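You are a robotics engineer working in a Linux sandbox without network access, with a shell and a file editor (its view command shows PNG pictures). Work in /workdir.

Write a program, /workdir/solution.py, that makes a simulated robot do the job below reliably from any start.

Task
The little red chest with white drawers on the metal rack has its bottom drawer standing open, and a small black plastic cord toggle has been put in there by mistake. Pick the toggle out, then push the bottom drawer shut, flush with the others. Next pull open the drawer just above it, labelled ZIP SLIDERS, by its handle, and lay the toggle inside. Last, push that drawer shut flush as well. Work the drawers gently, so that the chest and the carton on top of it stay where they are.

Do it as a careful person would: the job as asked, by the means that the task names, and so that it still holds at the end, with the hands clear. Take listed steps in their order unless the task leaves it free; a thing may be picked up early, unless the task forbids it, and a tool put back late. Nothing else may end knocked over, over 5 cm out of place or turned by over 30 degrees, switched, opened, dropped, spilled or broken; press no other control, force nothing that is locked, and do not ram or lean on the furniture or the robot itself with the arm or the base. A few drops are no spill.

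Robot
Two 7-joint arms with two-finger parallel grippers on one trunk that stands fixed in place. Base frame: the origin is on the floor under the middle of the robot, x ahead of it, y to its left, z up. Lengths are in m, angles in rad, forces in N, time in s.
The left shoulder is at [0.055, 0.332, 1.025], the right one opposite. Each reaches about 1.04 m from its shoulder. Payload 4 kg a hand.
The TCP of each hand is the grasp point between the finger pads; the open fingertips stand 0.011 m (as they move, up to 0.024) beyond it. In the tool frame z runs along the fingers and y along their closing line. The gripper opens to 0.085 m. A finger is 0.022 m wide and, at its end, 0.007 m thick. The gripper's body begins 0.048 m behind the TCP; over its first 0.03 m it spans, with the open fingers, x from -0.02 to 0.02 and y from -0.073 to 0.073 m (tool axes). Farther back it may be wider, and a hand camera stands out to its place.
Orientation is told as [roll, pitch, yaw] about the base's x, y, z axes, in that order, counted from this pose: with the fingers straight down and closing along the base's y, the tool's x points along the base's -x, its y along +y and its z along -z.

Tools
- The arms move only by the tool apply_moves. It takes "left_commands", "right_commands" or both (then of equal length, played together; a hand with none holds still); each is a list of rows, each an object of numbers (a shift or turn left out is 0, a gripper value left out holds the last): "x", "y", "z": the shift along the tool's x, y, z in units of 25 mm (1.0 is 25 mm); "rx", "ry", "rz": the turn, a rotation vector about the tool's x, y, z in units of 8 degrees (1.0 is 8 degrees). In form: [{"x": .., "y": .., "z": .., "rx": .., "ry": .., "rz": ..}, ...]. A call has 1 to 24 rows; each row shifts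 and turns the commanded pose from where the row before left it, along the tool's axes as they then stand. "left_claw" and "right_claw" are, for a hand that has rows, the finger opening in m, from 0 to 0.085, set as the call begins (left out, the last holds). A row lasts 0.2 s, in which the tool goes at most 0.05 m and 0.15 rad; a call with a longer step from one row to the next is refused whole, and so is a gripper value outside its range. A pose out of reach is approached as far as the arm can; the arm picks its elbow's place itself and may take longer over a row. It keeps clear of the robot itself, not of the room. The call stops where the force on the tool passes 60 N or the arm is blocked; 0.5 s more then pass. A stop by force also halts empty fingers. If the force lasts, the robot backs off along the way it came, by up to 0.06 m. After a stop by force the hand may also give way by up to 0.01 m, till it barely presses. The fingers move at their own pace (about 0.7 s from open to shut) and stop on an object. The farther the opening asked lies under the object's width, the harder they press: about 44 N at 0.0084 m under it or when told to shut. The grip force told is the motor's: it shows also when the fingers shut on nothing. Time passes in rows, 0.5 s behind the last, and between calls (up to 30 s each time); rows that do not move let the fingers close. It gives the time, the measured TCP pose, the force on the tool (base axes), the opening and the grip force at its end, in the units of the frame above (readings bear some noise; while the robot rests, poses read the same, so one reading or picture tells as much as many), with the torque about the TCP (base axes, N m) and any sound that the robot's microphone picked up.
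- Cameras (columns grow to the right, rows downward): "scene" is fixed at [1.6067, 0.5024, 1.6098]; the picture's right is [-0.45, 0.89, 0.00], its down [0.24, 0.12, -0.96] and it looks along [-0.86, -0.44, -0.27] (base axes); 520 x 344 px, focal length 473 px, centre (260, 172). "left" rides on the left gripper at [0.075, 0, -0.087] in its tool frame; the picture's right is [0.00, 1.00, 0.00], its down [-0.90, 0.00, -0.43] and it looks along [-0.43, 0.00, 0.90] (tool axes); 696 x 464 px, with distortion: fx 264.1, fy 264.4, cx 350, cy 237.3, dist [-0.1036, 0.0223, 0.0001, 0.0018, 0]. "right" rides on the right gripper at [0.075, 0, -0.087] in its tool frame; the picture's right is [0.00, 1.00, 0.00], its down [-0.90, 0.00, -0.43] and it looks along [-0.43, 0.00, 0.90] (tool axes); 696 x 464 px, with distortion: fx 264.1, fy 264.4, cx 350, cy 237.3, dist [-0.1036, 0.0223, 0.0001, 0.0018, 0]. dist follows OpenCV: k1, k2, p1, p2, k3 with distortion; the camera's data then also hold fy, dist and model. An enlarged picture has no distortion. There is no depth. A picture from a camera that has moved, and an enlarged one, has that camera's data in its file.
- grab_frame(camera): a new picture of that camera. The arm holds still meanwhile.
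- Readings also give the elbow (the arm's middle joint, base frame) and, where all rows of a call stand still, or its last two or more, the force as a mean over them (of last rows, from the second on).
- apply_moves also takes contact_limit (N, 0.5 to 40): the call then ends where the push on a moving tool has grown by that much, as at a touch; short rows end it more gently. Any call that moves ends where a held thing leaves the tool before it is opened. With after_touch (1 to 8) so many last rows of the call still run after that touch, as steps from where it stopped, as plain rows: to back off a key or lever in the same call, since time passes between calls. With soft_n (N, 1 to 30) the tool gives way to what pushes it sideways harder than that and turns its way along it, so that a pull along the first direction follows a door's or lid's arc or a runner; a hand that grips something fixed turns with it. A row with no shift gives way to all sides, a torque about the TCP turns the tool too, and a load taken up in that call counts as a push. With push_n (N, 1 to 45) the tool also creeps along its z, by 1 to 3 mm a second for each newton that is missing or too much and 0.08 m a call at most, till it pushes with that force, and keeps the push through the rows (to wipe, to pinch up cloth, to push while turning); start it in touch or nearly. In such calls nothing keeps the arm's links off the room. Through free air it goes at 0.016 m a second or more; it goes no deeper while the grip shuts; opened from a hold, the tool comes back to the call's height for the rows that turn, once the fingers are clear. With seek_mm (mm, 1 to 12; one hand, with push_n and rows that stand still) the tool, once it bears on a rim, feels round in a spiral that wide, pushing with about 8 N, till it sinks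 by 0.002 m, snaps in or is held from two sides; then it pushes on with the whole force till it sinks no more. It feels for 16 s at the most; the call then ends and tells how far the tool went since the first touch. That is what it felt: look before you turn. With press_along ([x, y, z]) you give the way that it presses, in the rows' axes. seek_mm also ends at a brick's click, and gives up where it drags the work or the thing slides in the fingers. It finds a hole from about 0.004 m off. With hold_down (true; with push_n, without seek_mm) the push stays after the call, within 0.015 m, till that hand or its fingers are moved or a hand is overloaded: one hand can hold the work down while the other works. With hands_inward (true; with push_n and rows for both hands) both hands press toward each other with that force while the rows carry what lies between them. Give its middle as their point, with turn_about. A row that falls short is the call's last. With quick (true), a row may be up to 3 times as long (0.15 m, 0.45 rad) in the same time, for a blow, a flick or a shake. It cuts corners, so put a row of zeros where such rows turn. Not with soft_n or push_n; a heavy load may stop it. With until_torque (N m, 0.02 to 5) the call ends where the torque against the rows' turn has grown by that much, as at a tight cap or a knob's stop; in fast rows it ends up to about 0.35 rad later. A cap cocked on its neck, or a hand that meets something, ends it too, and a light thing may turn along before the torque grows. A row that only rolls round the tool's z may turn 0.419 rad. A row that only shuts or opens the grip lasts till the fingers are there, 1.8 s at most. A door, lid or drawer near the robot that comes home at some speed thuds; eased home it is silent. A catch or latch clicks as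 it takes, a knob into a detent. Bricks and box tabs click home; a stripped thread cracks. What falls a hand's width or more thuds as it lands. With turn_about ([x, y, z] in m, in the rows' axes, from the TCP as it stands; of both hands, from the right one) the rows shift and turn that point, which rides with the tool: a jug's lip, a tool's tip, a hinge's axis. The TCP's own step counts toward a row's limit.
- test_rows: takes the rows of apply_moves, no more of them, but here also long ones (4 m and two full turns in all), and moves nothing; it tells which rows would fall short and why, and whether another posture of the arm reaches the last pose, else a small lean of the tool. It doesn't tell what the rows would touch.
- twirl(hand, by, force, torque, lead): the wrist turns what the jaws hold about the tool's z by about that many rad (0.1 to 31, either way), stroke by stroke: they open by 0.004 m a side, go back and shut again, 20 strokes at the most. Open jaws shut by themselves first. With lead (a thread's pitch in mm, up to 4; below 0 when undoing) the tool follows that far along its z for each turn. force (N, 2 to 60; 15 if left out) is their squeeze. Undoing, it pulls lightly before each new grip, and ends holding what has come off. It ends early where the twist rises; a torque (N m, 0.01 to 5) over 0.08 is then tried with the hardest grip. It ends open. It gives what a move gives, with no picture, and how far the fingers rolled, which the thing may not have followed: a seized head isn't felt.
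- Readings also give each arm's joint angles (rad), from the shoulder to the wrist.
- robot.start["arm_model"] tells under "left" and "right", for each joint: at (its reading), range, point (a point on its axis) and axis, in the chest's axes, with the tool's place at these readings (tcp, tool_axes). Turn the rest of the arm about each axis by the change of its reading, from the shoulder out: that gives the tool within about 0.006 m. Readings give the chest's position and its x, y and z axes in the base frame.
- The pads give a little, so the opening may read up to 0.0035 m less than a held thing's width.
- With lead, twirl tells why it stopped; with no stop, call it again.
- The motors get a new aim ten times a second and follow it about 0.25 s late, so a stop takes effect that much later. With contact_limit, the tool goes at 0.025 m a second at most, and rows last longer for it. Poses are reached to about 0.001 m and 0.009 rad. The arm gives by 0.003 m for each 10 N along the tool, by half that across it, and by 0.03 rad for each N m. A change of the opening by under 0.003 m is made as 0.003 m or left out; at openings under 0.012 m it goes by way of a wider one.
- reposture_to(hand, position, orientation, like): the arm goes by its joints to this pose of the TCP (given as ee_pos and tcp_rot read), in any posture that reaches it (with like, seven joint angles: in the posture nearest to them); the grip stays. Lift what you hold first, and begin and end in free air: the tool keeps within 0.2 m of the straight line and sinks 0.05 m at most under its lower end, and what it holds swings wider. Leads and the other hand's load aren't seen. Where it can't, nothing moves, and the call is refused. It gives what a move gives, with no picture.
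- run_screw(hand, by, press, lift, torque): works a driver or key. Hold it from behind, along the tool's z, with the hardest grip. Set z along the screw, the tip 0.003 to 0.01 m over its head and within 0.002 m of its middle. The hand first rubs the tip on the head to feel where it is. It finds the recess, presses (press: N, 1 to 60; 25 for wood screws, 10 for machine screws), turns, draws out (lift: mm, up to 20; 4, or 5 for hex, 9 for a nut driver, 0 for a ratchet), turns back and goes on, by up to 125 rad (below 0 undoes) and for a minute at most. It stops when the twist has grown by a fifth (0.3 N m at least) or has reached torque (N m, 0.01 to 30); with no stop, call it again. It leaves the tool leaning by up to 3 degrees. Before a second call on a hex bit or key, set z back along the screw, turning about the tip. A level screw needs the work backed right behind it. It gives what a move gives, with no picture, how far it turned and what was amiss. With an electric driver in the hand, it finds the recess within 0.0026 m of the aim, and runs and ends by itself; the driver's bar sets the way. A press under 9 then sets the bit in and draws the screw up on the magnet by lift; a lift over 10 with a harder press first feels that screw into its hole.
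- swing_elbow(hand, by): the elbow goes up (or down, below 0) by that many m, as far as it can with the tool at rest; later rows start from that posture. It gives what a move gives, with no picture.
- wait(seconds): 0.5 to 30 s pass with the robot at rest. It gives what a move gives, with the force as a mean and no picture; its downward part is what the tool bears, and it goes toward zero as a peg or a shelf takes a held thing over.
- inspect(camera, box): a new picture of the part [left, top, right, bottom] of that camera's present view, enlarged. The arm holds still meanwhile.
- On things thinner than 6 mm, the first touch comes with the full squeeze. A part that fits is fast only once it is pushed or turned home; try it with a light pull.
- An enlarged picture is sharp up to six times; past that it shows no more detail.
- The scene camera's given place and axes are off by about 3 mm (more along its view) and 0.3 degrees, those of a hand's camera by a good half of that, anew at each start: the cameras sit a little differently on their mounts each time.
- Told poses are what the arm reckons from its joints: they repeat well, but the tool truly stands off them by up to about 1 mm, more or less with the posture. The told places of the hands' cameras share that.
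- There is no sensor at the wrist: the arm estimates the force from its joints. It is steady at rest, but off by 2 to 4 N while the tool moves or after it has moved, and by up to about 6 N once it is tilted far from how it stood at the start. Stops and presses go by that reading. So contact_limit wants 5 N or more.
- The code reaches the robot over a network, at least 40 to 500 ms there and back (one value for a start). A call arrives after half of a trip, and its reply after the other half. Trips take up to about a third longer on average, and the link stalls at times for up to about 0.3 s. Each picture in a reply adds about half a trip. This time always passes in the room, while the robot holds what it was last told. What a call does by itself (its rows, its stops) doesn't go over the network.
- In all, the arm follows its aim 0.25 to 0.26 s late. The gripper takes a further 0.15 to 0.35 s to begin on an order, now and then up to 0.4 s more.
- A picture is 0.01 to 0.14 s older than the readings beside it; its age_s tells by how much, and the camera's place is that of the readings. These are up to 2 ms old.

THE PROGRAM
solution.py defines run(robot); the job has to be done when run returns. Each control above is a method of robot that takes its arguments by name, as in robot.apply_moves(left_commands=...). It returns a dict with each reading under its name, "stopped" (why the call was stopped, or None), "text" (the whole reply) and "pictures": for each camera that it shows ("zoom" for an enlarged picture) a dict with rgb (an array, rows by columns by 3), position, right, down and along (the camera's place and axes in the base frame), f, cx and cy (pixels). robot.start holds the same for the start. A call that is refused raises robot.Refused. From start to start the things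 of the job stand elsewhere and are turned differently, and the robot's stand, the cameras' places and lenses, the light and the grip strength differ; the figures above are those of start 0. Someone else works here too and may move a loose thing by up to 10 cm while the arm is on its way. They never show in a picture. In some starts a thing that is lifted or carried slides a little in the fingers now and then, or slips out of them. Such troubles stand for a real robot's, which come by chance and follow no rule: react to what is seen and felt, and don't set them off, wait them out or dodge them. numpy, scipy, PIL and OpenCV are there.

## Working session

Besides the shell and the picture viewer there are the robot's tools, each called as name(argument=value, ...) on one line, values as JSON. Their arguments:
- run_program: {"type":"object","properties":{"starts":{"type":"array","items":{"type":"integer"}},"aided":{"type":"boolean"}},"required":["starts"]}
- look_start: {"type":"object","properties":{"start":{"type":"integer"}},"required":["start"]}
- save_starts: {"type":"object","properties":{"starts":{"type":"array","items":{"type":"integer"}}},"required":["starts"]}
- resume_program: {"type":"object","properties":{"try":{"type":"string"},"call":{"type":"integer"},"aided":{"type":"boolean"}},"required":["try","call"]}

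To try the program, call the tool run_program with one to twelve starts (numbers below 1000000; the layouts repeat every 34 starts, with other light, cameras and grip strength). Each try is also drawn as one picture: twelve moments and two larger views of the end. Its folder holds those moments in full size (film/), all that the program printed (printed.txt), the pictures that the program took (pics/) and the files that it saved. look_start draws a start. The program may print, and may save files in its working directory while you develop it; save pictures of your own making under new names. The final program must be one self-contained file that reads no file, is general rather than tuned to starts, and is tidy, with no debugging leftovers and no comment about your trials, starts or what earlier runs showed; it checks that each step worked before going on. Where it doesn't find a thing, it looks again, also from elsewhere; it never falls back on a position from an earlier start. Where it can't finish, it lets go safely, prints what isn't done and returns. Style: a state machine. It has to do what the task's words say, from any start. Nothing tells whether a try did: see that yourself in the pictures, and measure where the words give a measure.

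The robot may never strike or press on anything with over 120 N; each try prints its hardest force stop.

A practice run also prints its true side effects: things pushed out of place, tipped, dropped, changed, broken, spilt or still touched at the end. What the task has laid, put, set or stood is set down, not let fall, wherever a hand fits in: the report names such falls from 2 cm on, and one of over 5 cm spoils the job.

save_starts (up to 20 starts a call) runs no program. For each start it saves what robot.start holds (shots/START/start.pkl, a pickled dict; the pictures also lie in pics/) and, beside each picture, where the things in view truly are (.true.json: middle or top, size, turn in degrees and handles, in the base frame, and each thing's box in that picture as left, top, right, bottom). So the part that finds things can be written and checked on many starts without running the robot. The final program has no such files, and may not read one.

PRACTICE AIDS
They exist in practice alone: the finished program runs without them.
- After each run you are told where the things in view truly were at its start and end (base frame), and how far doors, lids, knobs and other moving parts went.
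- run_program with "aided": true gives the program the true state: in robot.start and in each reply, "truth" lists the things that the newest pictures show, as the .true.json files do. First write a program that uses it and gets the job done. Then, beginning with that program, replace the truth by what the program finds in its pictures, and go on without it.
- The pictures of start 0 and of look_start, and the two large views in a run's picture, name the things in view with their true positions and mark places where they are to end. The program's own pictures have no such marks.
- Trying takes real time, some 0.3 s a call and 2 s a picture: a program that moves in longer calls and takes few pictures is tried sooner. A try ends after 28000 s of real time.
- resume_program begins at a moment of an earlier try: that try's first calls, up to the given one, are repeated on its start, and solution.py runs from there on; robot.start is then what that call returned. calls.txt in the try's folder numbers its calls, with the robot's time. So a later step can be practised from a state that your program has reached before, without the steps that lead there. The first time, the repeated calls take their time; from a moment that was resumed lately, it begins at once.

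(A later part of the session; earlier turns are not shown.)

```bash
cd /workdir && wc -l src/* && cat src/60_plans.py
```

```text
  130 src/10_head.py
   63 src/20_pic.py
   53 src/25_edges.py
   72 src/30_chest.py
   79 src/35_measure.py
   55 src/40_toggle.py
   36 src/45_table.py
  289 src/50_arm.py
  122 src/55_motion.py
   52 src/57_eye.py
  192 src/60_plans.py
  351 src/70_job.py
 1494 total


# ---------------------------------------------------------------- choosing poses

CAMERA_MOUNT = Pose(np.array([0.075, 0.0, -0.087]), turn("y", np.radians(-25.5)) @ turn("z", np.pi / 2))
TIP_GAP = 0.0013                            # between the fingers and the ground under the toggle
LEAST_GAP = 0.002                           # between the hand and the chest

Grasp = namedtuple("Grasp", "pose opening widest_hold firm worth")
Drag = namedtuple("Drag", "pose opening stroke worth")


def by_ease(paths, costs, hand, room):
    """Those of the paths (lists of poses) that suit the arm, the easiest and cheapest first."""
    costs = [cost + hand.model.ranked_postures(path, room, hand.joints)[1][0] for path, cost in zip(paths, costs)]
    return [paths[k] for k in np.argsort(costs) if np.isfinite(costs[k])]


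def viewing_poses(frame, spot, targets, hand, room):
    """Poses with the camera at a spot that show all the targets above the fingers."""
    paths, costs = [], []
    for tilt, yaw in grid(range(10, 111, 10), range(-75, 91, 15)):
        axes = hand_axes(tilt, yaw)
        x, y, z = (np.subtract(targets, spot) @ axes @ CAMERA_MOUNT.axes).T
        pose = frame.carry(Pose(spot - axes @ CAMERA_MOUNT.position, axes))
        if (np.all((abs(x) < z) & (-0.82 * z < y) & (y < 0.06 * z))
                and room.hand_clearance(pose, hand.opening) > 0.02):
            paths.append([pose])
            costs.append(0.1 * hand.pose.apart(pose)[1] + 0.6 * abs(x / z).max())
    return by_ease(paths, costs, hand, room)


def best_grasp_with(axes, toggle, room):
    """The best grasp, if any, of a lying toggle with one attitude of the hand, with no wall between the pads.

    The toggle's frame has x along its axis; the hand's axes are given in that frame.
    """
    sideways = unit(axes[:, 1] * [1, 1, 0])
    ahead = np.cross(UP, sideways)
    lengthwise, across = abs(sideways[:2])
    width = round(TOGGLE_LENGTH * lengthwise + 2 * TOGGLE_RADIUS * across, 3)
    widest_hold = 2 * TOGGLE_RADIUS + 0.002 if across > lengthwise else TOGGLE_LENGTH + 0.0035
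    skew = np.degrees(np.arcsin(min(lengthwise, across)))
    tip = fingertip(width)
    pad = outline([(-PAD_HALF_WIDTH, 0, 0), (-PAD_HALF_WIDTH, 0, tip),
                   (PAD_HALF_WIDTH, 0, tip), (PAD_HALF_WIDTH, 0, 0)], 0.001) @ axes.T
    best = None
    for play in (0.014, 0.008):
        opening = width + play
        height = TIP_GAP - TOGGLE_RADIUS - min((finger_points(w) @ axes[2]).min() for w in (opening, width))
        depths = -(height + pad[:, 2] + width / 2 * abs(axes[2, 1]))    # of the higher pad, under the axis
        if depths.max() < (0.0022 if across > lengthwise else 0.001):
            continue
        stretch = pad[depths > 0] @ ahead
        leeway = (np.ptp(stretch) / 2 + (0.005 if across > lengthwise else 0.0)) * max(1 - skew / 30, 0)
        offsets = grid(np.arange(-4, 5) * 0.003, np.array([-1, 0, 1]) * (play / 2 - 0.002))
        offsets = offsets[abs(offsets[:, 0]) <= leeway + 0.001]
        middle = (height * UP - stretch.mean() * ahead
                  + height * axes[2, 1] / (sideways @ axes[:, 1]) * -sideways)
        places = toggle.to_base(middle + offsets @ [ahead, sideways])
        between = grid([-PAD_HALF_WIDTH, PAD_HALF_WIDTH], np.arange(-0.5, 0.51, 0.05) * opening, [tip]) @ axes.T
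        gaps = np.minimum(room.clearances_at(places, toggle.axes @ axes, opening, 0.008),
                          room.distance(places[:, None] + between @ toggle.axes.T).min(axis=1))
        for place, (along, aside), gap in zip(places, abs(offsets), gaps):
            worth = (3 * min(gap / 0.004, 1) + gap / 0.008 + depths.max() / 0.0045 + (play / 2 - aside) / 0.007
                     - (skew / 22) ** 2 - along / 0.012 - 2 * abs(axes[2, 1]) - 0.3 * abs(axes[2, 0]))
            if gap > LEAST_GAP and (best is None or worth > best.worth):
                firm = gap > 0.0032 and depths.max() > 0.003 and along < 0.7 * leeway + 0.001
                best = Grasp(Pose(place, toggle.axes @ axes), opening, widest_hold, firm, worth)
    return best


def suiting_the_arm(attitudes, frame, room, model):
    """Those attitudes of the hand at a frame's origin that suit the arm, each with its ease."""
    poses = [frame.carry(Pose(np.zeros(3), axes)).backed(0.03) for axes in attitudes]
    eases = model.elbow_choices(poses, room)[2].max(axis=1)
    return [(axes, ease) for axes, pose, ease in zip(attitudes, poses, eases)
            if ease and room.hand_clearance(pose, 0.01) > -0.012]


def best_plans(attitudes, toggle, room, model, plan_with):
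    """The plans that can be made with those attitudes of the hand at the toggle, the best first."""
    plans = [(plan_with(axes), ease) for axes, ease in suiting_the_arm(attitudes, toggle, room, model)]
    return sorted((plan._replace(worth=plan.worth + 0.7 * np.sqrt(ease)) for plan, ease in plans if plan),
                  key=lambda plan: -plan.worth)


def toggle_grasps(toggle, room, model):
    """Ways to take the toggle that suit the arm, the best first."""
    yaws = grid(range(0, 360, 90), range(-20, 21, 10)).sum(axis=1)
    attitudes = [hand_axes(tilt, yaw) for yaw, tilt in grid(yaws, range(-60, 61, 8))]
    return best_plans(attitudes, toggle, room, model, lambda axes: best_grasp_with(axes, toggle, room))


def best_drag_with(axes, opening, toggle, goal, room):
    """The best way, if any, to draw the toggle toward a goal under a fingertip's lowest edge.

    Shut fingers press together; of open ones only one does, and the other may be outside the drawer.
    """
    way = (goal - toggle.position) * [1, 1, 0]
    strokes = np.array([length * turn("z", bearing) @ unit(way) for length, bearing in grid(
        [0.008, 0.016, 0.028, 0.045], np.radians(range(-60, 61, 20)))])
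    gains = np.linalg.norm(way) - np.linalg.norm(way - strokes, axis=1)
    sides = axes[:, 1] @ (toggle.axes.T @ way)
    faces = np.sign(sides) * (opening / 2 + np.array([0, PAD_THICKNESS])) if opening else [-PAD_THICKNESS, PAD_THICKNESS]
    corners = grid([-PAD_HALF_WIDTH, PAD_HALF_WIDTH], faces, [fingertip(opening)]) @ axes.T
    edge = corners[corners[:, 2] < corners[:, 2].min() + 0.0005]
    half = (edge[-1] - edge[0]) / 2
    offsets = grid([0.0, -0.004, 0.004, -0.008, 0.008], [0.0, -0.4, 0.4, -0.8, 0.8])   # along the toggle, along the edge
    places = toggle.to_base([0, 0, TOGGLE_RADIUS] - edge.mean(axis=0) + offsets @ [[1, 0, 0], half])
    gaps = room.clearances_at(places, toggle.axes @ axes, opening, 0.008)
    merits = min(abs(half[1]) / 0.005, 1) - abs(offsets) @ [100, 0.5]
    chosen = np.argmax(merits + 4 * np.minimum(gaps / 0.005, 1))
    if gaps[chosen] < LEAST_GAP:
        return None
    pose = Pose(places[chosen], toggle.axes @ axes)
    passed = pose.position + np.linspace(0, 1, 6)[:, None, None] * strokes
    gaps = room.clearances_at(passed.reshape(-1, 3), pose.axes, opening, 0.008).reshape(6, -1).min(axis=0)
    worths = np.where((gaps > LEAST_GAP) & (gains > 0.003),
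                      4 * np.minimum(gaps / 0.005, 1) + gaps / 0.008 + gains / 0.015, -np.inf)
    return Drag(pose, opening, strokes[worths.argmax()], worths.max() + merits[chosen]) if worths.max() > 0 else None


def toggle_drags(toggle, opening, goal, room, model):
    """Ways to draw the toggle toward a goal that suit the arm, the best first."""
    attitudes = [hand_axes(*angles) for angles in grid(
        [0, 10, 20, 30, 38, 44, 48, 52, 56, 60], range(0, 360, 10), range(0, 360, 180 if opening else 90))]
    return best_plans(attitudes, toggle, room, model, lambda axes: best_drag_with(axes, opening, toggle, goal, room))


def ways_down(pose, opening, room, hand, height):
    """Paths (far, near, pose) that bring the fingers down from free air, the best first."""
    sideways = unit(pose.axes[:, 1] * [1, 1, 0])
    ways = [UP + slant * turn("z", bearing) @ sideways
            for slant, bearing in np.vstack([[0, 0], grid([0.3, 0.6, 1.0, 1.5], np.radians(range(0, 360, 45)))])]
    near = max((pose.shifted(0.013 * way) for way in ways if opening < EMPTY or abs(way @ sideways) < 0.01),
               key=lambda end: (room.clearances(pose, end, opening).clip(max=0.008).mean()
                                + 0.001 * unit(pose.position - end.position) @ pose.axes[:, 2]))
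    paths, costs = [], []
    for way in ways:
        far = near.shifted((height + 0.005) * way)
        gaps = room.clearances(near, far, opening)
        if gaps[-1] > 0.015 and gaps.min() > min(gaps[0], 0.004) - 0.0005:
            paths.append([far, near, pose])
            costs.append(1.5 * unit(way) @ pose.axes[:, 2] - 150 * gaps.clip(max=0.012).mean())
    return by_ease(paths, costs, hand, room)


def resting_poses(ground, offsets, held, opening, room, hand):
    """Poses that set a held toggle on the ground at one of some offsets, the best first."""
    attitudes = [hand_axes(*angles) for angles in grid(range(-54, 55, 6), range(0, 360, 10))]
    ends = held.to_base(grid([-TOGGLE_LENGTH / 2, TOGGLE_LENGTH / 2], [0], [0]))
    paths, costs = [], []
    for axes, _ in suiting_the_arm(attitudes, BASE.shifted(ground.position), room, hand.model):
        lowest = min((ends @ axes[2]).min() - TOGGLE_RADIUS, (finger_points(0.016) @ axes[2]).min())
        fall = held.position @ axes[2] - TOGGLE_RADIUS - lowest
        places = ground.to_base(offsets) - (axes @ held.position) * [1, 1, 0] - lowest * UP
        gaps = room.clearances_at(places, axes, opening, 0.012)
        faults = 100 * (fall - gaps) + 10 * np.linalg.norm(offsets, axis=1)
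        for k in np.argsort(faults)[:2]:
            if gaps[k] > 0.0035 and fall < 0.012:
                paths.append([Pose(places[k], axes), Pose(places[k] + 0.04 * UP, axes)])
                costs.append(faults[k])
    return [path[0] for path in by_ease(paths, costs, hand, room)]


def pushing_paths(chest, level, out, room, hand):
    """Straight paths of the shut fingers that end with their tips on the shut drawer's face."""
    paths, costs = [], []
    for tilt, yaw in grid([60, 70, 80], range(-30, 51, 10)):
        axes = hand_axes(tilt, yaw)
        fingers = finger_points(0.0) @ axes.T
        contact = np.array([-0.045 if yaw >= 0 else 0.045, FRONT, level * PITCH + 0.04])
        end = chest.carry(Pose(contact - fingers[fingers[:, 1].argmin()], axes))
        if room.hand_clearance(end.shifted(0.008 * chest.axes[:, 1]), 0.0) > 0.0075:
            paths.append([end.shifted((out + 0.03) * chest.axes[:, 1]), end])
            costs.append(abs(yaw) / 100 + abs(tilt - 70) / 100)
    return by_ease(paths, costs, hand, room)


def pulling_paths(chest, level, out, goal, room, hand):
    """Paths (before, on the tab, pulled, clear) for fingers above and below a drawer's tab."""
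    paths, costs = [], []
    for yaw in range(-45, 51, 5):
        axes = hand_axes(90, yaw, roll=90 if yaw >= 0 else -90)
        corner = PAD_HALF_WIDTH * abs(axes[1, 0])
        tip = np.array([0.004 * axes[0, 2], FRONT + out + 0.004 + corner, level * PITCH + TAB_Z - 0.0004])
        grip = chest.carry(Pose(tip - fingertip(0.0) * axes[:, 2], axes))
        if room.hand_clearance(grip, TAB_OPENING) > 0.003:
            paths.append([grip.shifted(way * chest.axes[:, 1]) for way in (0.045, 0.0, goal - out, goal - out + 0.045)])
            costs.append(abs(yaw) / 100)
    return by_ease(paths, costs, hand, room)
```

```bash
cd /workdir && cat src/70_job.py
```

```text
# ---------------------------------------------------------------- the job

NAMES = {BOTTOM: "bottom drawer", SLIDERS: "ZIP SLIDERS drawer"}
DRAWER, TABLE = "drawer", "table"
WELL_OUT, FULLY_OUT = TRAVEL - 0.01, TRAVEL - 0.003     # both short of the drawer's stop
FLUSH = 0.0008


class Job:
    """The state machine.  Each state does one step, checks it and gives the next state."""

    def __init__(self, robot):
        self.hand, self.idle = Arm(robot, "right"), Arm(robot, "left")
        self.eye, self.idle_eye = Eye(self.hand), Eye(self.idle)
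        self.start_pictures = [Picture(robot.start["pictures"][side]) for side in ("left", "right")]
        self.chest = None
        self.table = None                   # a level frame on the table's top, at the toggle's spot
        self.level, self.out = BOTTOM, TRAVEL       # the drawer in work, and how far it is out
        self.site = DRAWER                  # where the toggle was last
        self.toggle = None                  # its frame when it was last seen
        self.plan = self.path = None        # the grasp or drag in work, and its way down
        self.tried = []                     # the poses of earlier plans
        self.held = None                    # the toggle's frame in the hand's, while it is held
        self.released = self.hand.pose      # the hand's pose when it last let go of the toggle
        self.to_do = ["take the toggle out", "shut the bottom drawer", "open the ZIP SLIDERS drawer",
                      "lay the toggle in it", "shut the ZIP SLIDERS drawer"]

    # -- what the states share

    @property
    def room(self):
        if self.chest is None:
            return UNSEEN_SIDE
        table = Room((self.table, [((-0.6, 0.6), (-0.6, 0.3), (-1.0, -0.03))]))
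        return chest_room(self.chest, self.hand.model.shoulder, self.level, self.out) + table

    @property
    def ground(self):
        """A level frame on the present site, in the middle of the part that is within reach."""
        if self.site == TABLE:
            return self.table
        return self.chest.carry(Pose.level(0.0, FRONT + self.out / 2, self.level * PITCH + FLOOR_Z, 0.0))

    @property
    def holding(self):
        return self.held is not None and self.hand.opening > EMPTY

    def done(self, step):
        self.to_do = [other for other in self.to_do if other != step]

    def views(self, frame, spots, targets):
        """Pictures of the targets from one spot after another, as far as the arm gets there."""
        for spot in spots:
            if self.hand.enter_any(viewing_poses(frame, spot, targets, self.hand, self.room), self.room):
                yield self.eye.look()

    def measure_drawer(self, doubt):
        """Look where the chest now stands and how far the drawer in work is out."""
        face, height = FRONT + self.out, self.level * PITCH + LABEL_Z
        targets = [(-0.06, face, height - 0.02), (0.06, face, height - 0.02),
                   (-0.09, FRONT, 0.17), (0.09, FRONT, 0.17)]
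        spots = [(u, face + v, height + z) for u, v, z in (
            (-0.07, 0.2, 0.14), (-0.14, 0.2, 0.13), (0.03, 0.2, 0.14), (-0.1, 0.27, 0.17), (0.1, 0.22, 0.14))]
        levels = range(self.level + 1, 4)
        for picture in self.views(self.chest, spots, targets):
            chest, _ = fit_chest(picture, self.chest, levels, 0.012, 0.2)
            if chest.apart(self.chest)[1] < 0.045:      # the front tells the yaw no better than this
                chest = Pose(chest.to_base((0, FRONT, 0)) - FRONT * self.chest.axes[:, 1], self.chest.axes)
            chest, share = fit_chest(picture, chest, levels, 0.002, 0.0001)
            if share < 0.65:
                continue
            self.chest = chest
            label = self.eye.zoom(picture, chest.to_base((0, face, height)), 0.035 + doubt)
            out = drawer_out(label, chest, self.level, self.out, doubt)
            if out is None:
                out = drawer_out(picture, chest, self.level, TRAVEL / 2, TRAVEL / 2 + 0.003)
            if out is not None:
                self.out = out
                return
        raise GiveUp(f"cannot see how far the {NAMES[self.level]} is out")

    def spot_toggle(self):
        """Look for the toggle at the present site, from several sides; True if it is found."""
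        if self.site == TABLE:
            us = vs = (-0.3, 0.3)
            targets = grid([-0.1, 0.1], [-0.1, 0.1], [0.0])
            spots = [(0.0, 0.08, 0.3), (0.0, 0.16, 0.32), (0.12, 0.14, 0.36), (-0.1, 0.2, 0.4)]
        else:
            face = self.out / 2
            us, vs = (-0.088, 0.089), (face - DRAWER_DEPTH, face - 0.007)
            targets = grid([-0.085, 0.085], [-face, face - 0.01], [0.0])
            spots = [(-0.02, face, 0.2), (-0.05, face + 0.03, 0.22), (0.03, face + 0.07, 0.15),
                     (-0.06, face + 0.07, 0.15), (0.05, face - 0.03, 0.2), (-0.06, face - 0.03, 0.2)]
        for picture in self.views(self.ground, spots, targets):
            if self.site == DRAWER:
                self.chest = fit_rim(picture, self.chest, self.level, self.out)
            places = [place for place in dark_spots(picture, self.ground, us, vs)
                      if not self.room.hides(place + 0.004 * UP, picture.camera.position)]
            if self.site == TABLE:
                places.sort(key=lambda place: np.linalg.norm(place - self.table.position)
                            - 0.15 * lies_alone(picture, place))
            for place in places[:4]:
                self.toggle = fit_toggle(self.eye.zoom(picture, place, 0.045), place)
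                if self.toggle is not None:
                    return True
        return False

    def ways_down(self, pose, opening):
        return ways_down(pose, opening, self.room, self.hand, 0.11 if self.site == TABLE else 0.05)

    def rise(self, path):
        """Leave the ground for free air, backward along a way down."""
        far, near, _ = path
        self.hand.glide(near, step=0.005)
        self.hand.glide(far, step=0.012)

    def touch_table(self, pose):
        """Sink past a pose until the hand touches the table; gives how much higher that was."""
        self.hand.glide(pose.shifted(0.025 * UP), step=0.012)
        if self.hand.glide(pose.shifted(-0.03 * UP), step=0.002, contact_limit=8):
            raise GiveUp("the table was not felt where it showed")
        return self.hand.pose.position[2] - pose.position[2]

    def plans(self):
        """Firm grasps of the toggle first, then drags to where there is more room, then other grasps."""
        grasps = toggle_grasps(self.toggle, self.room, self.hand.model)
        if self.site == TABLE:                          # taken as it was laid, it has a short way back
            grasps.sort(key=lambda grasp: 0.5 * grasp.pose.apart(self.released)[1] - grasp.worth)
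        yield from [grasp for grasp in grasps if grasp.firm][:20]
        if self.site == DRAWER:
            yield from toggle_drags(self.toggle, self.ground.position, self.room, self.hand.model)[:30]
        yield from [grasp for grasp in grasps if not grasp.firm][:20]

    def set_down(self):
        """Carry the toggle to the present site and let go of it there, unless it slips on the way."""
        opening = round(self.hand.opening + 0.01, 3)
        offsets = np.zeros((1, 3)) if self.site == TABLE else grid([-0.04, 0, 0.04], [-0.024, -0.012, 0, 0.012], [0])
        poses = resting_poses(self.ground, offsets, self.held, opening, self.room, self.hand)
        path = self.hand.enter_any((path for pose in poses for path in self.ways_down(pose, opening)[:2]), self.room)
        if path is None:
            raise GiveUp(f"the arm finds no way to the {self.site}")
        if self.holding:
            _, near, pose = path
            if self.site == TABLE:
                self.table = self.table.shifted(self.touch_table(pose) * UP)
            elif self.hand.glide(near, step=0.005, contact_limit=10):
                self.hand.glide(pose.shifted(0.0015 * UP), step=0.002, contact_limit=7)
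            self.hand.set_fingers(opening)
            self.released = self.hand.pose
            self.rise([step.shifted(max(self.hand.pose.position[2] - pose.position[2], 0.0) * UP)
                       if self.site == TABLE else step for step in path])
        self.held = None

    def pull(self, goal):
        """Pull the drawer in work out by its handle, and look how far it came."""
        self.hand.set_fingers(TAB_OPENING)
        paths = pulling_paths(self.chest, self.level, self.out, goal, self.room, self.hand)
        path = self.hand.enter_any(paths, self.room)
        if path is None:
            raise GiveUp(f"the arm finds no way to the handle of the {NAMES[self.level]}")
        before, grip, pulled, _ = path
        if self.hand.glide(grip, step=0.005, contact_limit=10):
            self.hand.set_fingers(0.0)
            if 0.002 < self.hand.opening < TAB_THICKNESS + 0.003:
                self.hand.drive(pulled.position - grip.position, step=0.005)
                self.out += (self.hand.pose.position - grip.position) @ self.chest.axes[:, 1]
            self.hand.set_fingers(TAB_OPENING)
        self.hand.glide(self.hand.pose.shifted(before.position - grip.position), step=0.012)
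        self.measure_drawer(0.012)

    # -- the states

    def find_table(self):
        pictures, shoulder = self.start_pictures, self.hand.model.shoulder
        spot = free_table_spot(pictures, shoulder)
        for angle in (0.3, -0.6, -0.3):
            if spot is None:
                self.idle.swing(angle)
                pictures.append(self.idle_eye.look())
                spot = free_table_spot(pictures, shoulder)
        if spot is None:
            raise GiveUp("no free place for the toggle was found")
        away = spot - shoulder
        self.table = Pose.level(*spot, np.arctan2(away[1], away[0]) + np.pi / 2)
        return self.make_room

    def make_room(self):
        model = self.idle.model
        aside = Pose(model.shoulder + (0.1, 0.31, 0.2), turn("z", 1.25) @ HAND_DOWN)
        posture = model.posture_for([aside], WORK_SPACE, self.idle.joints)
        self.idle.travel(posture, self.hand.model.as_room(self.hand.joints))
        self.hand.model.body += model.as_room(self.idle.joints)
        self.hand.swing(0.55)
        return self.find_chest

    def find_chest(self):
        shoulder = self.hand.model.shoulder
        for x, y, bearing in ((0.39, 0.2, -85), (0.45, 0.22, -55), (0.42, 0.17, -120), (0.3, 0.2, -20)):
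            frame = Pose.level(shoulder[0] + x, shoulder[1] + y, SHELF_HEIGHT, np.radians(bearing + 90))
            for picture in self.views(frame, [(0.0, 0.0, 0.26)], grid([-0.3, 0.3], [-0.4], [0.02, 0.28])):
                places = places_within_reach(picture, shoulder)
                if len(places):
                    guess, _ = search_chest(picture, places, 0.02)
                    front = self.eye.zoom(picture, guess.to_base((0, FRONT, HEIGHT / 2)), 0.17)
                    chest, share = fit_chest(front, guess, range(1, 4), 0.015, 0.3)
                    if share > 0.6:
                        self.chest = chest
                        return self.look_at_chest
        raise GiveUp("the red chest was not found")

    def look_at_chest(self):
        self.measure_drawer(0.015)
        return self.find_toggle

    def find_toggle(self):
        self.hand.set_fingers(OPEN)
        for self.site in (self.site, TABLE if self.site == DRAWER else DRAWER):
            if self.spot_toggle():
                break
        else:
            raise GiveUp("the toggle is neither in the open drawer nor on the table")
        if (self.level, self.site) == (BOTTOM, TABLE):
            self.done("take the toggle out")
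            return self.shut_drawer
        if (self.level, self.site) == (SLIDERS, DRAWER):
            self.done("lay the toggle in it")
            return self.shut_drawer
        return self.reach_for_toggle

    def reach_for_toggle(self):
        for plan in self.plans():
            if any(np.all(np.less(plan.pose.apart(pose), (0.006, 0.25))) for pose in self.tried):
                continue
            paths = self.ways_down(plan.pose, plan.opening)[:3]
            if paths and abs(self.hand.opening - plan.opening) > 0.0015:
                self.hand.set_fingers(plan.opening)
            self.plan, self.path = plan, self.hand.enter_any(paths, self.room)
            if self.path:
                self.tried.append(plan.pose)
                if self.hand.glide(self.path[1], step=0.005, contact_limit=10):
                    return self.drag_toggle if isinstance(plan, Drag) else self.take_toggle
                self.hand.glide(self.path[0], step=0.012)
                return self.look_at_chest
        if self.site == DRAWER and self.out < FULLY_OUT - 0.003:
            return self.open_wider
        raise GiveUp("the fingers cannot get at the toggle")

    def drag_toggle(self):
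        """Draw the toggle from a place too tight for the open fingers toward the drawer's middle."""
        start, end = self.plan.pose, self.plan.pose.shifted(self.plan.stroke)
        if self.hand.glide(start.shifted(0.0015 * UP), step=0.003, contact_limit=7):
            self.hand.press_down(0.0065)
            self.hand.drive(self.plan.stroke, step=0.002)
            self.hand.glide(self.hand.pose.shifted(0.003 * UP), step=0.001)
            self.path = next((path for path in self.ways_down(end, 0.0)
                              if self.hand.model.can_follow(self.hand.joints, path[::-1], self.room)), self.path)
        self.rise(self.path)
        return self.look_at_chest

    def take_toggle(self):
        pose = self.plan.pose
        if self.site == TABLE:
            lift = (self.touch_table(pose) + 0.002) * UP
            pose, self.toggle = pose.shifted(lift), self.toggle.shifted(lift)
            self.path = [step.shifted(lift) for step in self.path]
        if self.hand.glide(pose, step=0.003, contact_limit=7):
            self.hand.set_fingers(0.0)
            if self.hand.opening < self.plan.widest_hold:
                self.held = self.hand.pose.inverse().carry(self.toggle)
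            else:                                       # more than the toggle is between the pads
                self.hand.set_fingers(self.plan.opening)
        self.rise(self.path)
        if self.holding:
            return self.lay_toggle
        self.held = None
        return self.find_toggle

    def lay_toggle(self):
        """Lay the toggle on the table, or in the ZIP SLIDERS drawer once that is open."""
        self.site = TABLE if self.level == BOTTOM else DRAWER
        self.set_down()
        return self.find_toggle

    def shut_drawer(self):
        self.hand.set_fingers(0.0)
        self.measure_drawer(0.012)
        outward = self.chest.axes[:, 1]
        when_shut = chest_room(self.chest, self.hand.model.shoulder, self.level)
        path = self.hand.enter_any(pushing_paths(self.chest, self.level, self.out, when_shut, self.hand), self.room)
        if path is None:
            raise GiveUp(f"the arm finds no way to push the {NAMES[self.level]}")
        touch = path[1].shifted(self.out * outward)     # where the fingertips meet the drawer
        for _ in range(6):
            gap = self.out
            if gap < FLUSH:
                break
            stroke = gap - 0.005 if gap > 0.009 else gap + 0.0015
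            if not self.hand.enter([touch.shifted(0.025 * outward), touch.shifted(-stroke * outward)], self.room):
                raise GiveUp(f"the arm finds no way to push the {NAMES[self.level]}")
            self.hand.glide(touch.shifted(0.003 * outward), step=0.005)
            self.hand.drive(((touch.position - self.hand.pose.position) @ outward - stroke) * outward,
                            step=0.005 if stroke > 0.011 else 0.0006)
            moved = (self.hand.pose.position - touch.position) @ outward
            touch, self.out = touch.shifted(moved * outward), max(gap + moved, 0.0)
            self.hand.glide(touch.shifted(0.04 * outward), step=0.015)
            self.measure_drawer(0.008)
            if 0.6 * gap < self.out < 0.002:
                break
        if self.out > 0.002:
            raise GiveUp(f"the {NAMES[self.level]} stays {1000 * self.out:.0f} mm open")
        self.done(f"shut the {NAMES[self.level]}")
        if self.level == SLIDERS:
            return None
        self.level, self.out = SLIDERS, 0.0
        return self.open_drawer

    def open_drawer(self):
        self.pull(WELL_OUT)
        if self.out < WELL_OUT - 0.012:
            return self.open_drawer
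        self.done("open the ZIP SLIDERS drawer")
        return self.find_toggle

    def open_wider(self):
        """Bring a toggle that lies far back in the drawer within the fingers' reach."""
        self.pull(FULLY_OUT)
        return self.find_toggle

    def let_go(self):
        """After giving up: set the toggle down, if it is held, wherever the arm can."""
        for self.site in (TABLE, DRAWER):
            if self.holding:
                with contextlib.suppress(GiveUp, self.hand.robot.Refused):
                    self.set_down()


def run(robot):
    job = Job(robot)
    state, visits = job.find_table, Counter()
    try:
        while state is not None:
            visits[state.__name__] += 1
            if visits[state.__name__] > 20:
                raise GiveUp(f"no headway in the step {state.__name__}")
            state = state()
        print("Done: the toggle lies in the ZIP SLIDERS drawer, and both drawers are shut.")
    except (GiveUp, robot.Refused) as reason:
        job.let_go()
        print(f"Stopped: {reason}. Not done: {'; '.join(job.to_do)}.")
```

```bash
cd /workdir && cat src/10_head.py src/20_pic.py src/25_edges.py src/30_chest.py
```

```text
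"""Move the cord toggle from the open bottom drawer of the red chest to the drawer above it.

The right hand does the work.  It needs empty fingers for the handle, so the toggle
rests on the wooden table while the drawers are changed over.  The chest slides under
less force than the arm can feel, so every push and pull is measured in pictures.

Chest frame: the origin is the middle of the chest's foot, u runs along its front,
v out of its front, z up.  Lengths are in m, angles in rad unless they say degrees.
"""
import contextlib
import functools
import itertools
from collections import Counter, namedtuple

import cv2
import numpy as np
from scipy.ndimage import distance_transform_edt
from scipy.optimize import least_squares
from scipy.spatial.transform import Rotation

# The chest and its drawers.
HALF_WIDTH, FRONT, HEIGHT = 0.104, 0.085, 0.240
RAIL, PITCH = 0.008, 0.058                  # the red frame's bars; from drawer to drawer
INNER_HALF_WIDTH, WALL = 0.091, 0.003
FLOOR_Z, RIM_Z = 0.013, 0.053               # heights in the bottom drawer
TAB_Z, TAB_HALF_WIDTH, TAB_DEPTH, TAB_THICKNESS = 0.021, 0.016, 0.022, 0.006
LABEL_Z = 0.039                             # the middle of a label's lettering
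DRAWER_DEPTH, TRAVEL = 0.16, 0.128
BOTTOM, SLIDERS = 0, 1
SHELF_HEIGHT = 1.08                         # nominal; the close pictures correct it
TABLE_HEIGHT = 0.75                         # nominal; a touch corrects it

# The toggle is a small, slightly tapered barrel.
TOGGLE_RADIUS, TOGGLE_LENGTH = 0.006, 0.022
TOGGLE_PROFILE = ((-0.011, 0.0046), (-0.0098, 0.0058), (0.0098, 0.0045), (0.011, 0.0033))  # x, radius

# The gripper.
OPEN, EMPTY = 0.085, 0.004                  # openings: the widest; under this it holds nothing
TAB_OPENING = 0.026
PAD_HALF_WIDTH, PAD_THICKNESS, PAD_LENGTH = 0.011, 0.007, 0.0375
HAND_DOWN = np.diag([-1.0, 1.0, -1.0])
UP = np.array([0.0, 0.0, 1.0])


class GiveUp(Exception):
    """The job cannot be carried on."""


# ---------------------------------------------------------------- geometry

def unit(vector):
    vector = np.asarray(vector, float)
    return vector / np.linalg.norm(vector, axis=-1, keepdims=True)


def turn(axis, angle):
    return Rotation.from_euler(axis, angle).as_matrix()


def grid(*axes):
    """All combinations of the given values, one to a row."""
    return np.stack(np.meshgrid(*axes, indexing="ij"), -1).reshape(-1, len(axes)).astype(float)


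def outline(corners, spacing):
    """Points along the line through the given corners."""
    corners = np.asarray(corners, float)
    return np.vstack([np.linspace(a, b, int(np.linalg.norm(b - a) / spacing) + 2)
                      for a, b in zip(corners, corners[1:])])


class Pose(namedtuple("Pose", "position axes")):
    """A place and its axes (as columns); it also serves as a frame for other things."""

    @classmethod
    def level(cls, x, y, z, yaw):
        return cls(np.array([x, y, z], float), turn("z", yaw))

    @property
    def yaw(self):
        return np.arctan2(self.axes[1, 0], self.axes[0, 0])

    def to_base(self, points):
        return np.asarray(points, float) @ self.axes.T + self.position

    def to_local(self, points):
        return (np.asarray(points, float) - self.position) @ self.axes

    def carry(self, pose):
        """A pose given in this frame, told in the base frame."""
        return Pose(self.to_base(pose.position), self.axes @ pose.axes)

    def inverse(self):
        return Pose(-self.position @ self.axes, self.axes.T)

    def shifted(self, shift):
        return Pose(self.position + shift, self.axes)

    def backed(self, distance):
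        """This pose of the hand, drawn back along its fingers."""
        return self.shifted(-distance * self.axes[:, 2])

    def towards(self, other, share):
        spin = Rotation.from_matrix(self.axes.T @ other.axes).as_rotvec()
        return Pose(self.position + share * (other.position - self.position),
                    self.axes @ Rotation.from_rotvec(share * spin).as_matrix())

    def apart(self, other):
        """The distance and the angle to another pose."""
        return (np.linalg.norm(other.position - self.position),
                Rotation.from_matrix(self.axes.T @ other.axes).magnitude())


def hand_axes(tilt, yaw=0.0, roll=0.0, lean=0.0):
    """Tool axes from angles in degrees.

    The fingers rise by `tilt` from straight down toward -v, with the camera on top;
    `yaw` swings them toward +u, `roll` turns the hand about them, and `lean` tips
    the closing line out of level.
    """
    upright = np.array([[0.0, -1.0, 0.0], [-1.0, 0.0, 0.0], [0.0, 0.0, -1.0]])
    angles = np.radians([yaw, tilt, lean, roll])
    return (turn("z", angles[0]) @ upright @ turn("y", angles[1])
            @ turn("x", angles[2]) @ turn("z", angles[3]))


def fingertip(opening):
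    """How far the fingertips stand beyond the TCP; they swing on 57.5 mm links."""
    return np.sqrt(0.0575 ** 2 - (opening / 2 - 0.0055) ** 2) - 0.033


# ---------------------------------------------------------------- pictures

class Picture:
    """An image together with its camera."""

    def __init__(self, data):
        self.rgb = np.asarray(data["rgb"], np.float32)
        self.camera = Pose(np.array(data["position"]),
                           np.column_stack([data["right"], data["down"], data["along"]]))
        self.focal = np.array([data["f"], data.get("fy", data["f"])])
        self.centre = np.array([data["cx"], data["cy"]]) - 0.5
        self.distortion = data.get("dist", np.zeros(5))

    def project(self, points):
        """Pixels of base-frame points; NaN for those out of the lens's field."""
        local = self.camera.to_local(points)
        depth = np.where(local[..., 2] > 0.02, local[..., 2], np.nan)
        x, y = local[..., 0] / depth, local[..., 1] / depth
        k1, k2, p1, p2, k3 = self.distortion
        r2 = x * x + y * y
        gain = np.where(r2 < 4.0, 1 + r2 * (k1 + r2 * (k2 + r2 * k3)), np.nan)
        bent = np.stack([x * gain + 2 * p1 * x * y + p2 * (r2 + 2 * x * x),
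                         y * gain + 2 * p2 * x * y + p1 * (r2 + 2 * y * y)], -1)
        return bent * self.focal + self.centre

    def read(self, image, points):
        return sample(image, self.project(points))

    def box_around(self, point, radius):
        """The pixel box about a point, for an enlarged picture; None if out of view."""
        pixel = self.project(point)
        size = np.array(self.rgb.shape[1::-1])
        half = self.focal[0] * radius / np.linalg.norm(point - self.camera.position)
        half = np.minimum(half * size / size[1], size / 2 - 1)
        if not np.all((pixel > 0) & (pixel < size)):
            return None
        pixel = np.clip(pixel, half, size - half)
        return [int(v) for v in (*(pixel - half), *(pixel + half))]

    def darkness(self):
        """On a log scale, so that contrasts are alike in light and in shadow; burnt-out white counts extra."""
        burnt = np.clip(cv2.GaussianBlur(self.rgb.mean(axis=2), (0, 0), 0.8), 215, 250) - 215
        return -np.log(cv2.GaussianBlur(self.rgb.max(axis=2), (0, 0), 0.6) + 8 * burnt + 12)

    def redness(self):
        """Near 1 on red, 0 on white, grey and black."""
        red, green, blue = cv2.split(self.rgb)
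        return np.clip((red - np.maximum(green, blue)) / (red + 15), 0, 1)


def sample(image, pixels):
    """Values of a one-channel image between its pixels; NaN outside."""
    height, width = image.shape
    x, y = pixels[..., 0], pixels[..., 1]
    inside = (x >= 0) & (x < width - 1) & (y >= 0) & (y < height - 1)
    x, y = np.where(inside, x, 0), np.where(inside, y, 0)
    i, j = y.astype(int), x.astype(int)
    a, b = y - i, x - j
    value = ((1 - a) * ((1 - b) * image[i, j] + b * image[i, j + 1])
             + a * ((1 - b) * image[i + 1, j] + b * image[i + 1, j + 1]))
    return np.where(inside, value, np.nan)


def edge_samples(start, end, outward, count):
    """Rows of (point, direction along the edge, direction off the surface) for one edge."""
    points = np.linspace(start, end, count)
    along = unit(np.subtract(end, start))
    return np.stack(np.broadcast_arrays(points, along, np.asarray(outward, float)), 1)


def seek_edges(picture, image, frame, edges, reach, contrast):
    """Where the image falls most steeply across the edges, within `reach` pixels of them.

    Gives the pixels that were found (NaN for none) and the edges' normals in the picture.
    """
    points, along, outward = edges[:, 0], edges[:, 1], edges[:, 2]
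    pixels, ahead, beyond = (picture.project(frame.to_base(points + 0.001 * step))
                             for step in (0, along, outward))
    tangent = (ahead - pixels) / np.linalg.norm(ahead - pixels, axis=1, keepdims=True)
    normal = tangent[:, ::-1] * [1, -1]
    normal *= np.sign(((beyond - pixels) * normal).sum(axis=1, keepdims=True))
    offsets = np.arange(-reach - 1, reach + 1.01, 0.25)
    line = pixels[:, None] + offsets[:, None] * normal[:, None]
    profile = np.mean([sample(image, line + k * tangent[:, None]) for k in (-1, 0, 1)], axis=0)
    fall = np.nan_to_num(profile[:, :-8] - profile[:, 8:])
    offsets = offsets[4:-4]
    peak = fall.argmax(axis=1)
    height = fall.max(axis=1)
    weight = np.clip(fall - 0.6 * height[:, None], 0, None) * (abs(offsets - offsets[peak, None]) < 2)
    middle = (weight * offsets).sum(axis=1) / (weight.sum(axis=1) + 1e-9)
    middle[(height < contrast) | (peak == 0) | (peak == len(offsets) - 1)] = np.nan
    return pixels + middle[:, None] * normal, normal


def fit_edges(picture, image, edges, place, spread, reaches, contrast, glare=1.0):
    """Fit the frame `place(values)` so that its edges lie on those in the image.

    `spread` tells how far each value may be from 0, and `glare` by how many pixels all the
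    edges may seem to be pushed in or out.  Gives the frame and the share of the edges in view that fit.
    """
    spread = np.append(spread, glare)
    values = np.zeros(len(spread))
    for reach in reaches:
        pixels, normals = seek_edges(picture, image, place(values[:-1]), edges, reach, contrast)

        def misses(trial):
            expected = picture.project(place(trial[:-1]).to_base(edges[:, 0]))
            return ((expected - pixels) * normals).sum(axis=1) + trial[-1]

        values = least_squares(lambda trial: np.append(np.nan_to_num(misses(trial)), trial / spread),
                               values, x_scale=spread, loss="cauchy", f_scale=reach / 4).x
    frame = place(values[:-1])
    in_view = np.isfinite(picture.read(image, frame.to_base(edges[:, 0]))).sum()
    fitting = np.nan_to_num(abs(misses(values)), nan=np.inf) < reaches[-1] / 2.5
    return frame, fitting.sum() / max(in_view, len(edges) / 2)

# ---------------------------------------------------------------- finding the chest

def chest_patches():
    """Spots on the chest, as (points, outward normal, weight of red, weight of white)."""
    across = np.linspace(-0.075, 0.075, 4)
    heights = np.linspace(0.03, 0.21, 4)
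    depths = np.linspace(-0.06, 0.06, 3)
    post = HALF_WIDTH - RAIL / 2
    return [
        (grid([-post, post], [FRONT], heights), (0, 1, 0), 1.0, 0.0),
        (grid(across, [FRONT], RAIL / 2 + PITCH * np.arange(1, 5)), (0, 1, 0), 1.0, 0.0),
        (grid([-0.08, -0.055, 0.055, 0.08], [FRONT], 0.031 + PITCH * np.arange(1, 4)),
         (0, 1, 0), -1.0, 1.0),
        (grid([HALF_WIDTH], depths, heights[1:]), (1, 0, 0), 0.3, 0.0),
        (grid([-HALF_WIDTH], depths, heights[1:]), (-1, 0, 0), 0.3, 0.0),
        (grid(across, FRONT + np.array([0.03, 0.06, 0.09]), [RIM_Z - 0.01]), (0, 0, 1), -1.0, 0.7),
        (grid([-0.125, 0.125], [FRONT + 0.04], heights[:1]), (0, 0, 1), -0.5, 0.0),
        (grid(across, [0.0, 0.05], [HEIGHT + 0.05]), (0, 0, 1), -1.0, 0.0),
    ]


def chest_likeness(picture, red, white, places):
    """How much each of the places (rows of x, y, yaw) looks like the chest."""
    cos, sin = np.cos(places[:, 2:]), np.sin(places[:, 2:])

    def turned(u, v, z):
        return np.stack(np.broadcast_arrays(cos * u - sin * v, sin * u + cos * v, z), -1)

    foot = np.column_stack([places[:, :2], np.full(len(places), SHELF_HEIGHT)])[:, None]
    score = np.zeros(len(places))
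    for points, normal, red_weight, white_weight in chest_patches():
        spots = foot + turned(*points.T)
        sight = picture.camera.position - spots.mean(axis=1)
        facing = (turned(*normal)[:, 0] * sight).sum(axis=1) / np.linalg.norm(sight, axis=1)
        values = np.nan_to_num(picture.read(red_weight * red + white_weight * white, spots))
        score += np.clip(8 * facing - 0.5, 0, 1) * values.mean(axis=1)
    return score


def search_chest(picture, places, step):
    """The likeliest pose of the chest among or near the given places, and its score."""
    red = np.clip((picture.redness() - 0.2) / 0.4, 0, 1)
    value = picture.rgb.max(axis=2)
    grey = np.clip(2.0 - 5.0 * (value - picture.rgb.min(axis=2)) / (value + 10), 0, 1)
    white = grey * np.clip(value / np.percentile(value, 90), 0, 1) ** 2
    distance = np.linalg.norm([*places[:, :2].mean(axis=0), SHELF_HEIGHT] - picture.camera.position)
    while True:
        blur = max(0.4, 0.25 * step * picture.focal[0] / distance)
        maps = [cv2.GaussianBlur(image, (0, 0), blur) for image in (red, white)]
        scores = np.concatenate([chest_likeness(picture, *maps, part)
                                 for part in np.array_split(places, len(places) // 5000 + 1)])
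        order = np.argsort(-scores)
        if step < 0.002:
            x, y, yaw = places[order[0]]
            return Pose.level(x, y, SHELF_HEIGHT, yaw), scores[order[0]]
        kept = places[order[:400 if step > 0.008 else 60]]
        step /= 2
        nudges = step * grid([-1, 0, 1], [-1, 0, 1], [-8, 0, 8])
        places = np.unique(np.round(kept[:, None] + nudges, 5).reshape(-1, 3), axis=0)


def places_within_reach(picture, shoulder):
    """Places where something red shows and a chest would face the shoulder."""
    span = np.arange(-1.0, 1.0, 0.02)
    places = grid(shoulder[0] + span, shoulder[1] + span, np.arange(-np.pi, np.pi, 0.16))
    away = shoulder[:2] - places[:, :2]
    ahead = away[:, 1] * np.cos(places[:, 2]) - away[:, 0] * np.sin(places[:, 2])
    distance = np.linalg.norm(away, axis=1)
    places = places[(ahead > FRONT) & (distance > 0.22) & (distance < 1.0)]
    middles = np.column_stack([places[:, :2], np.full(len(places), SHELF_HEIGHT + HEIGHT / 2)])
    return places[picture.read(cv2.dilate(picture.redness(), np.ones((41, 41))), middles) > 0.4]
```

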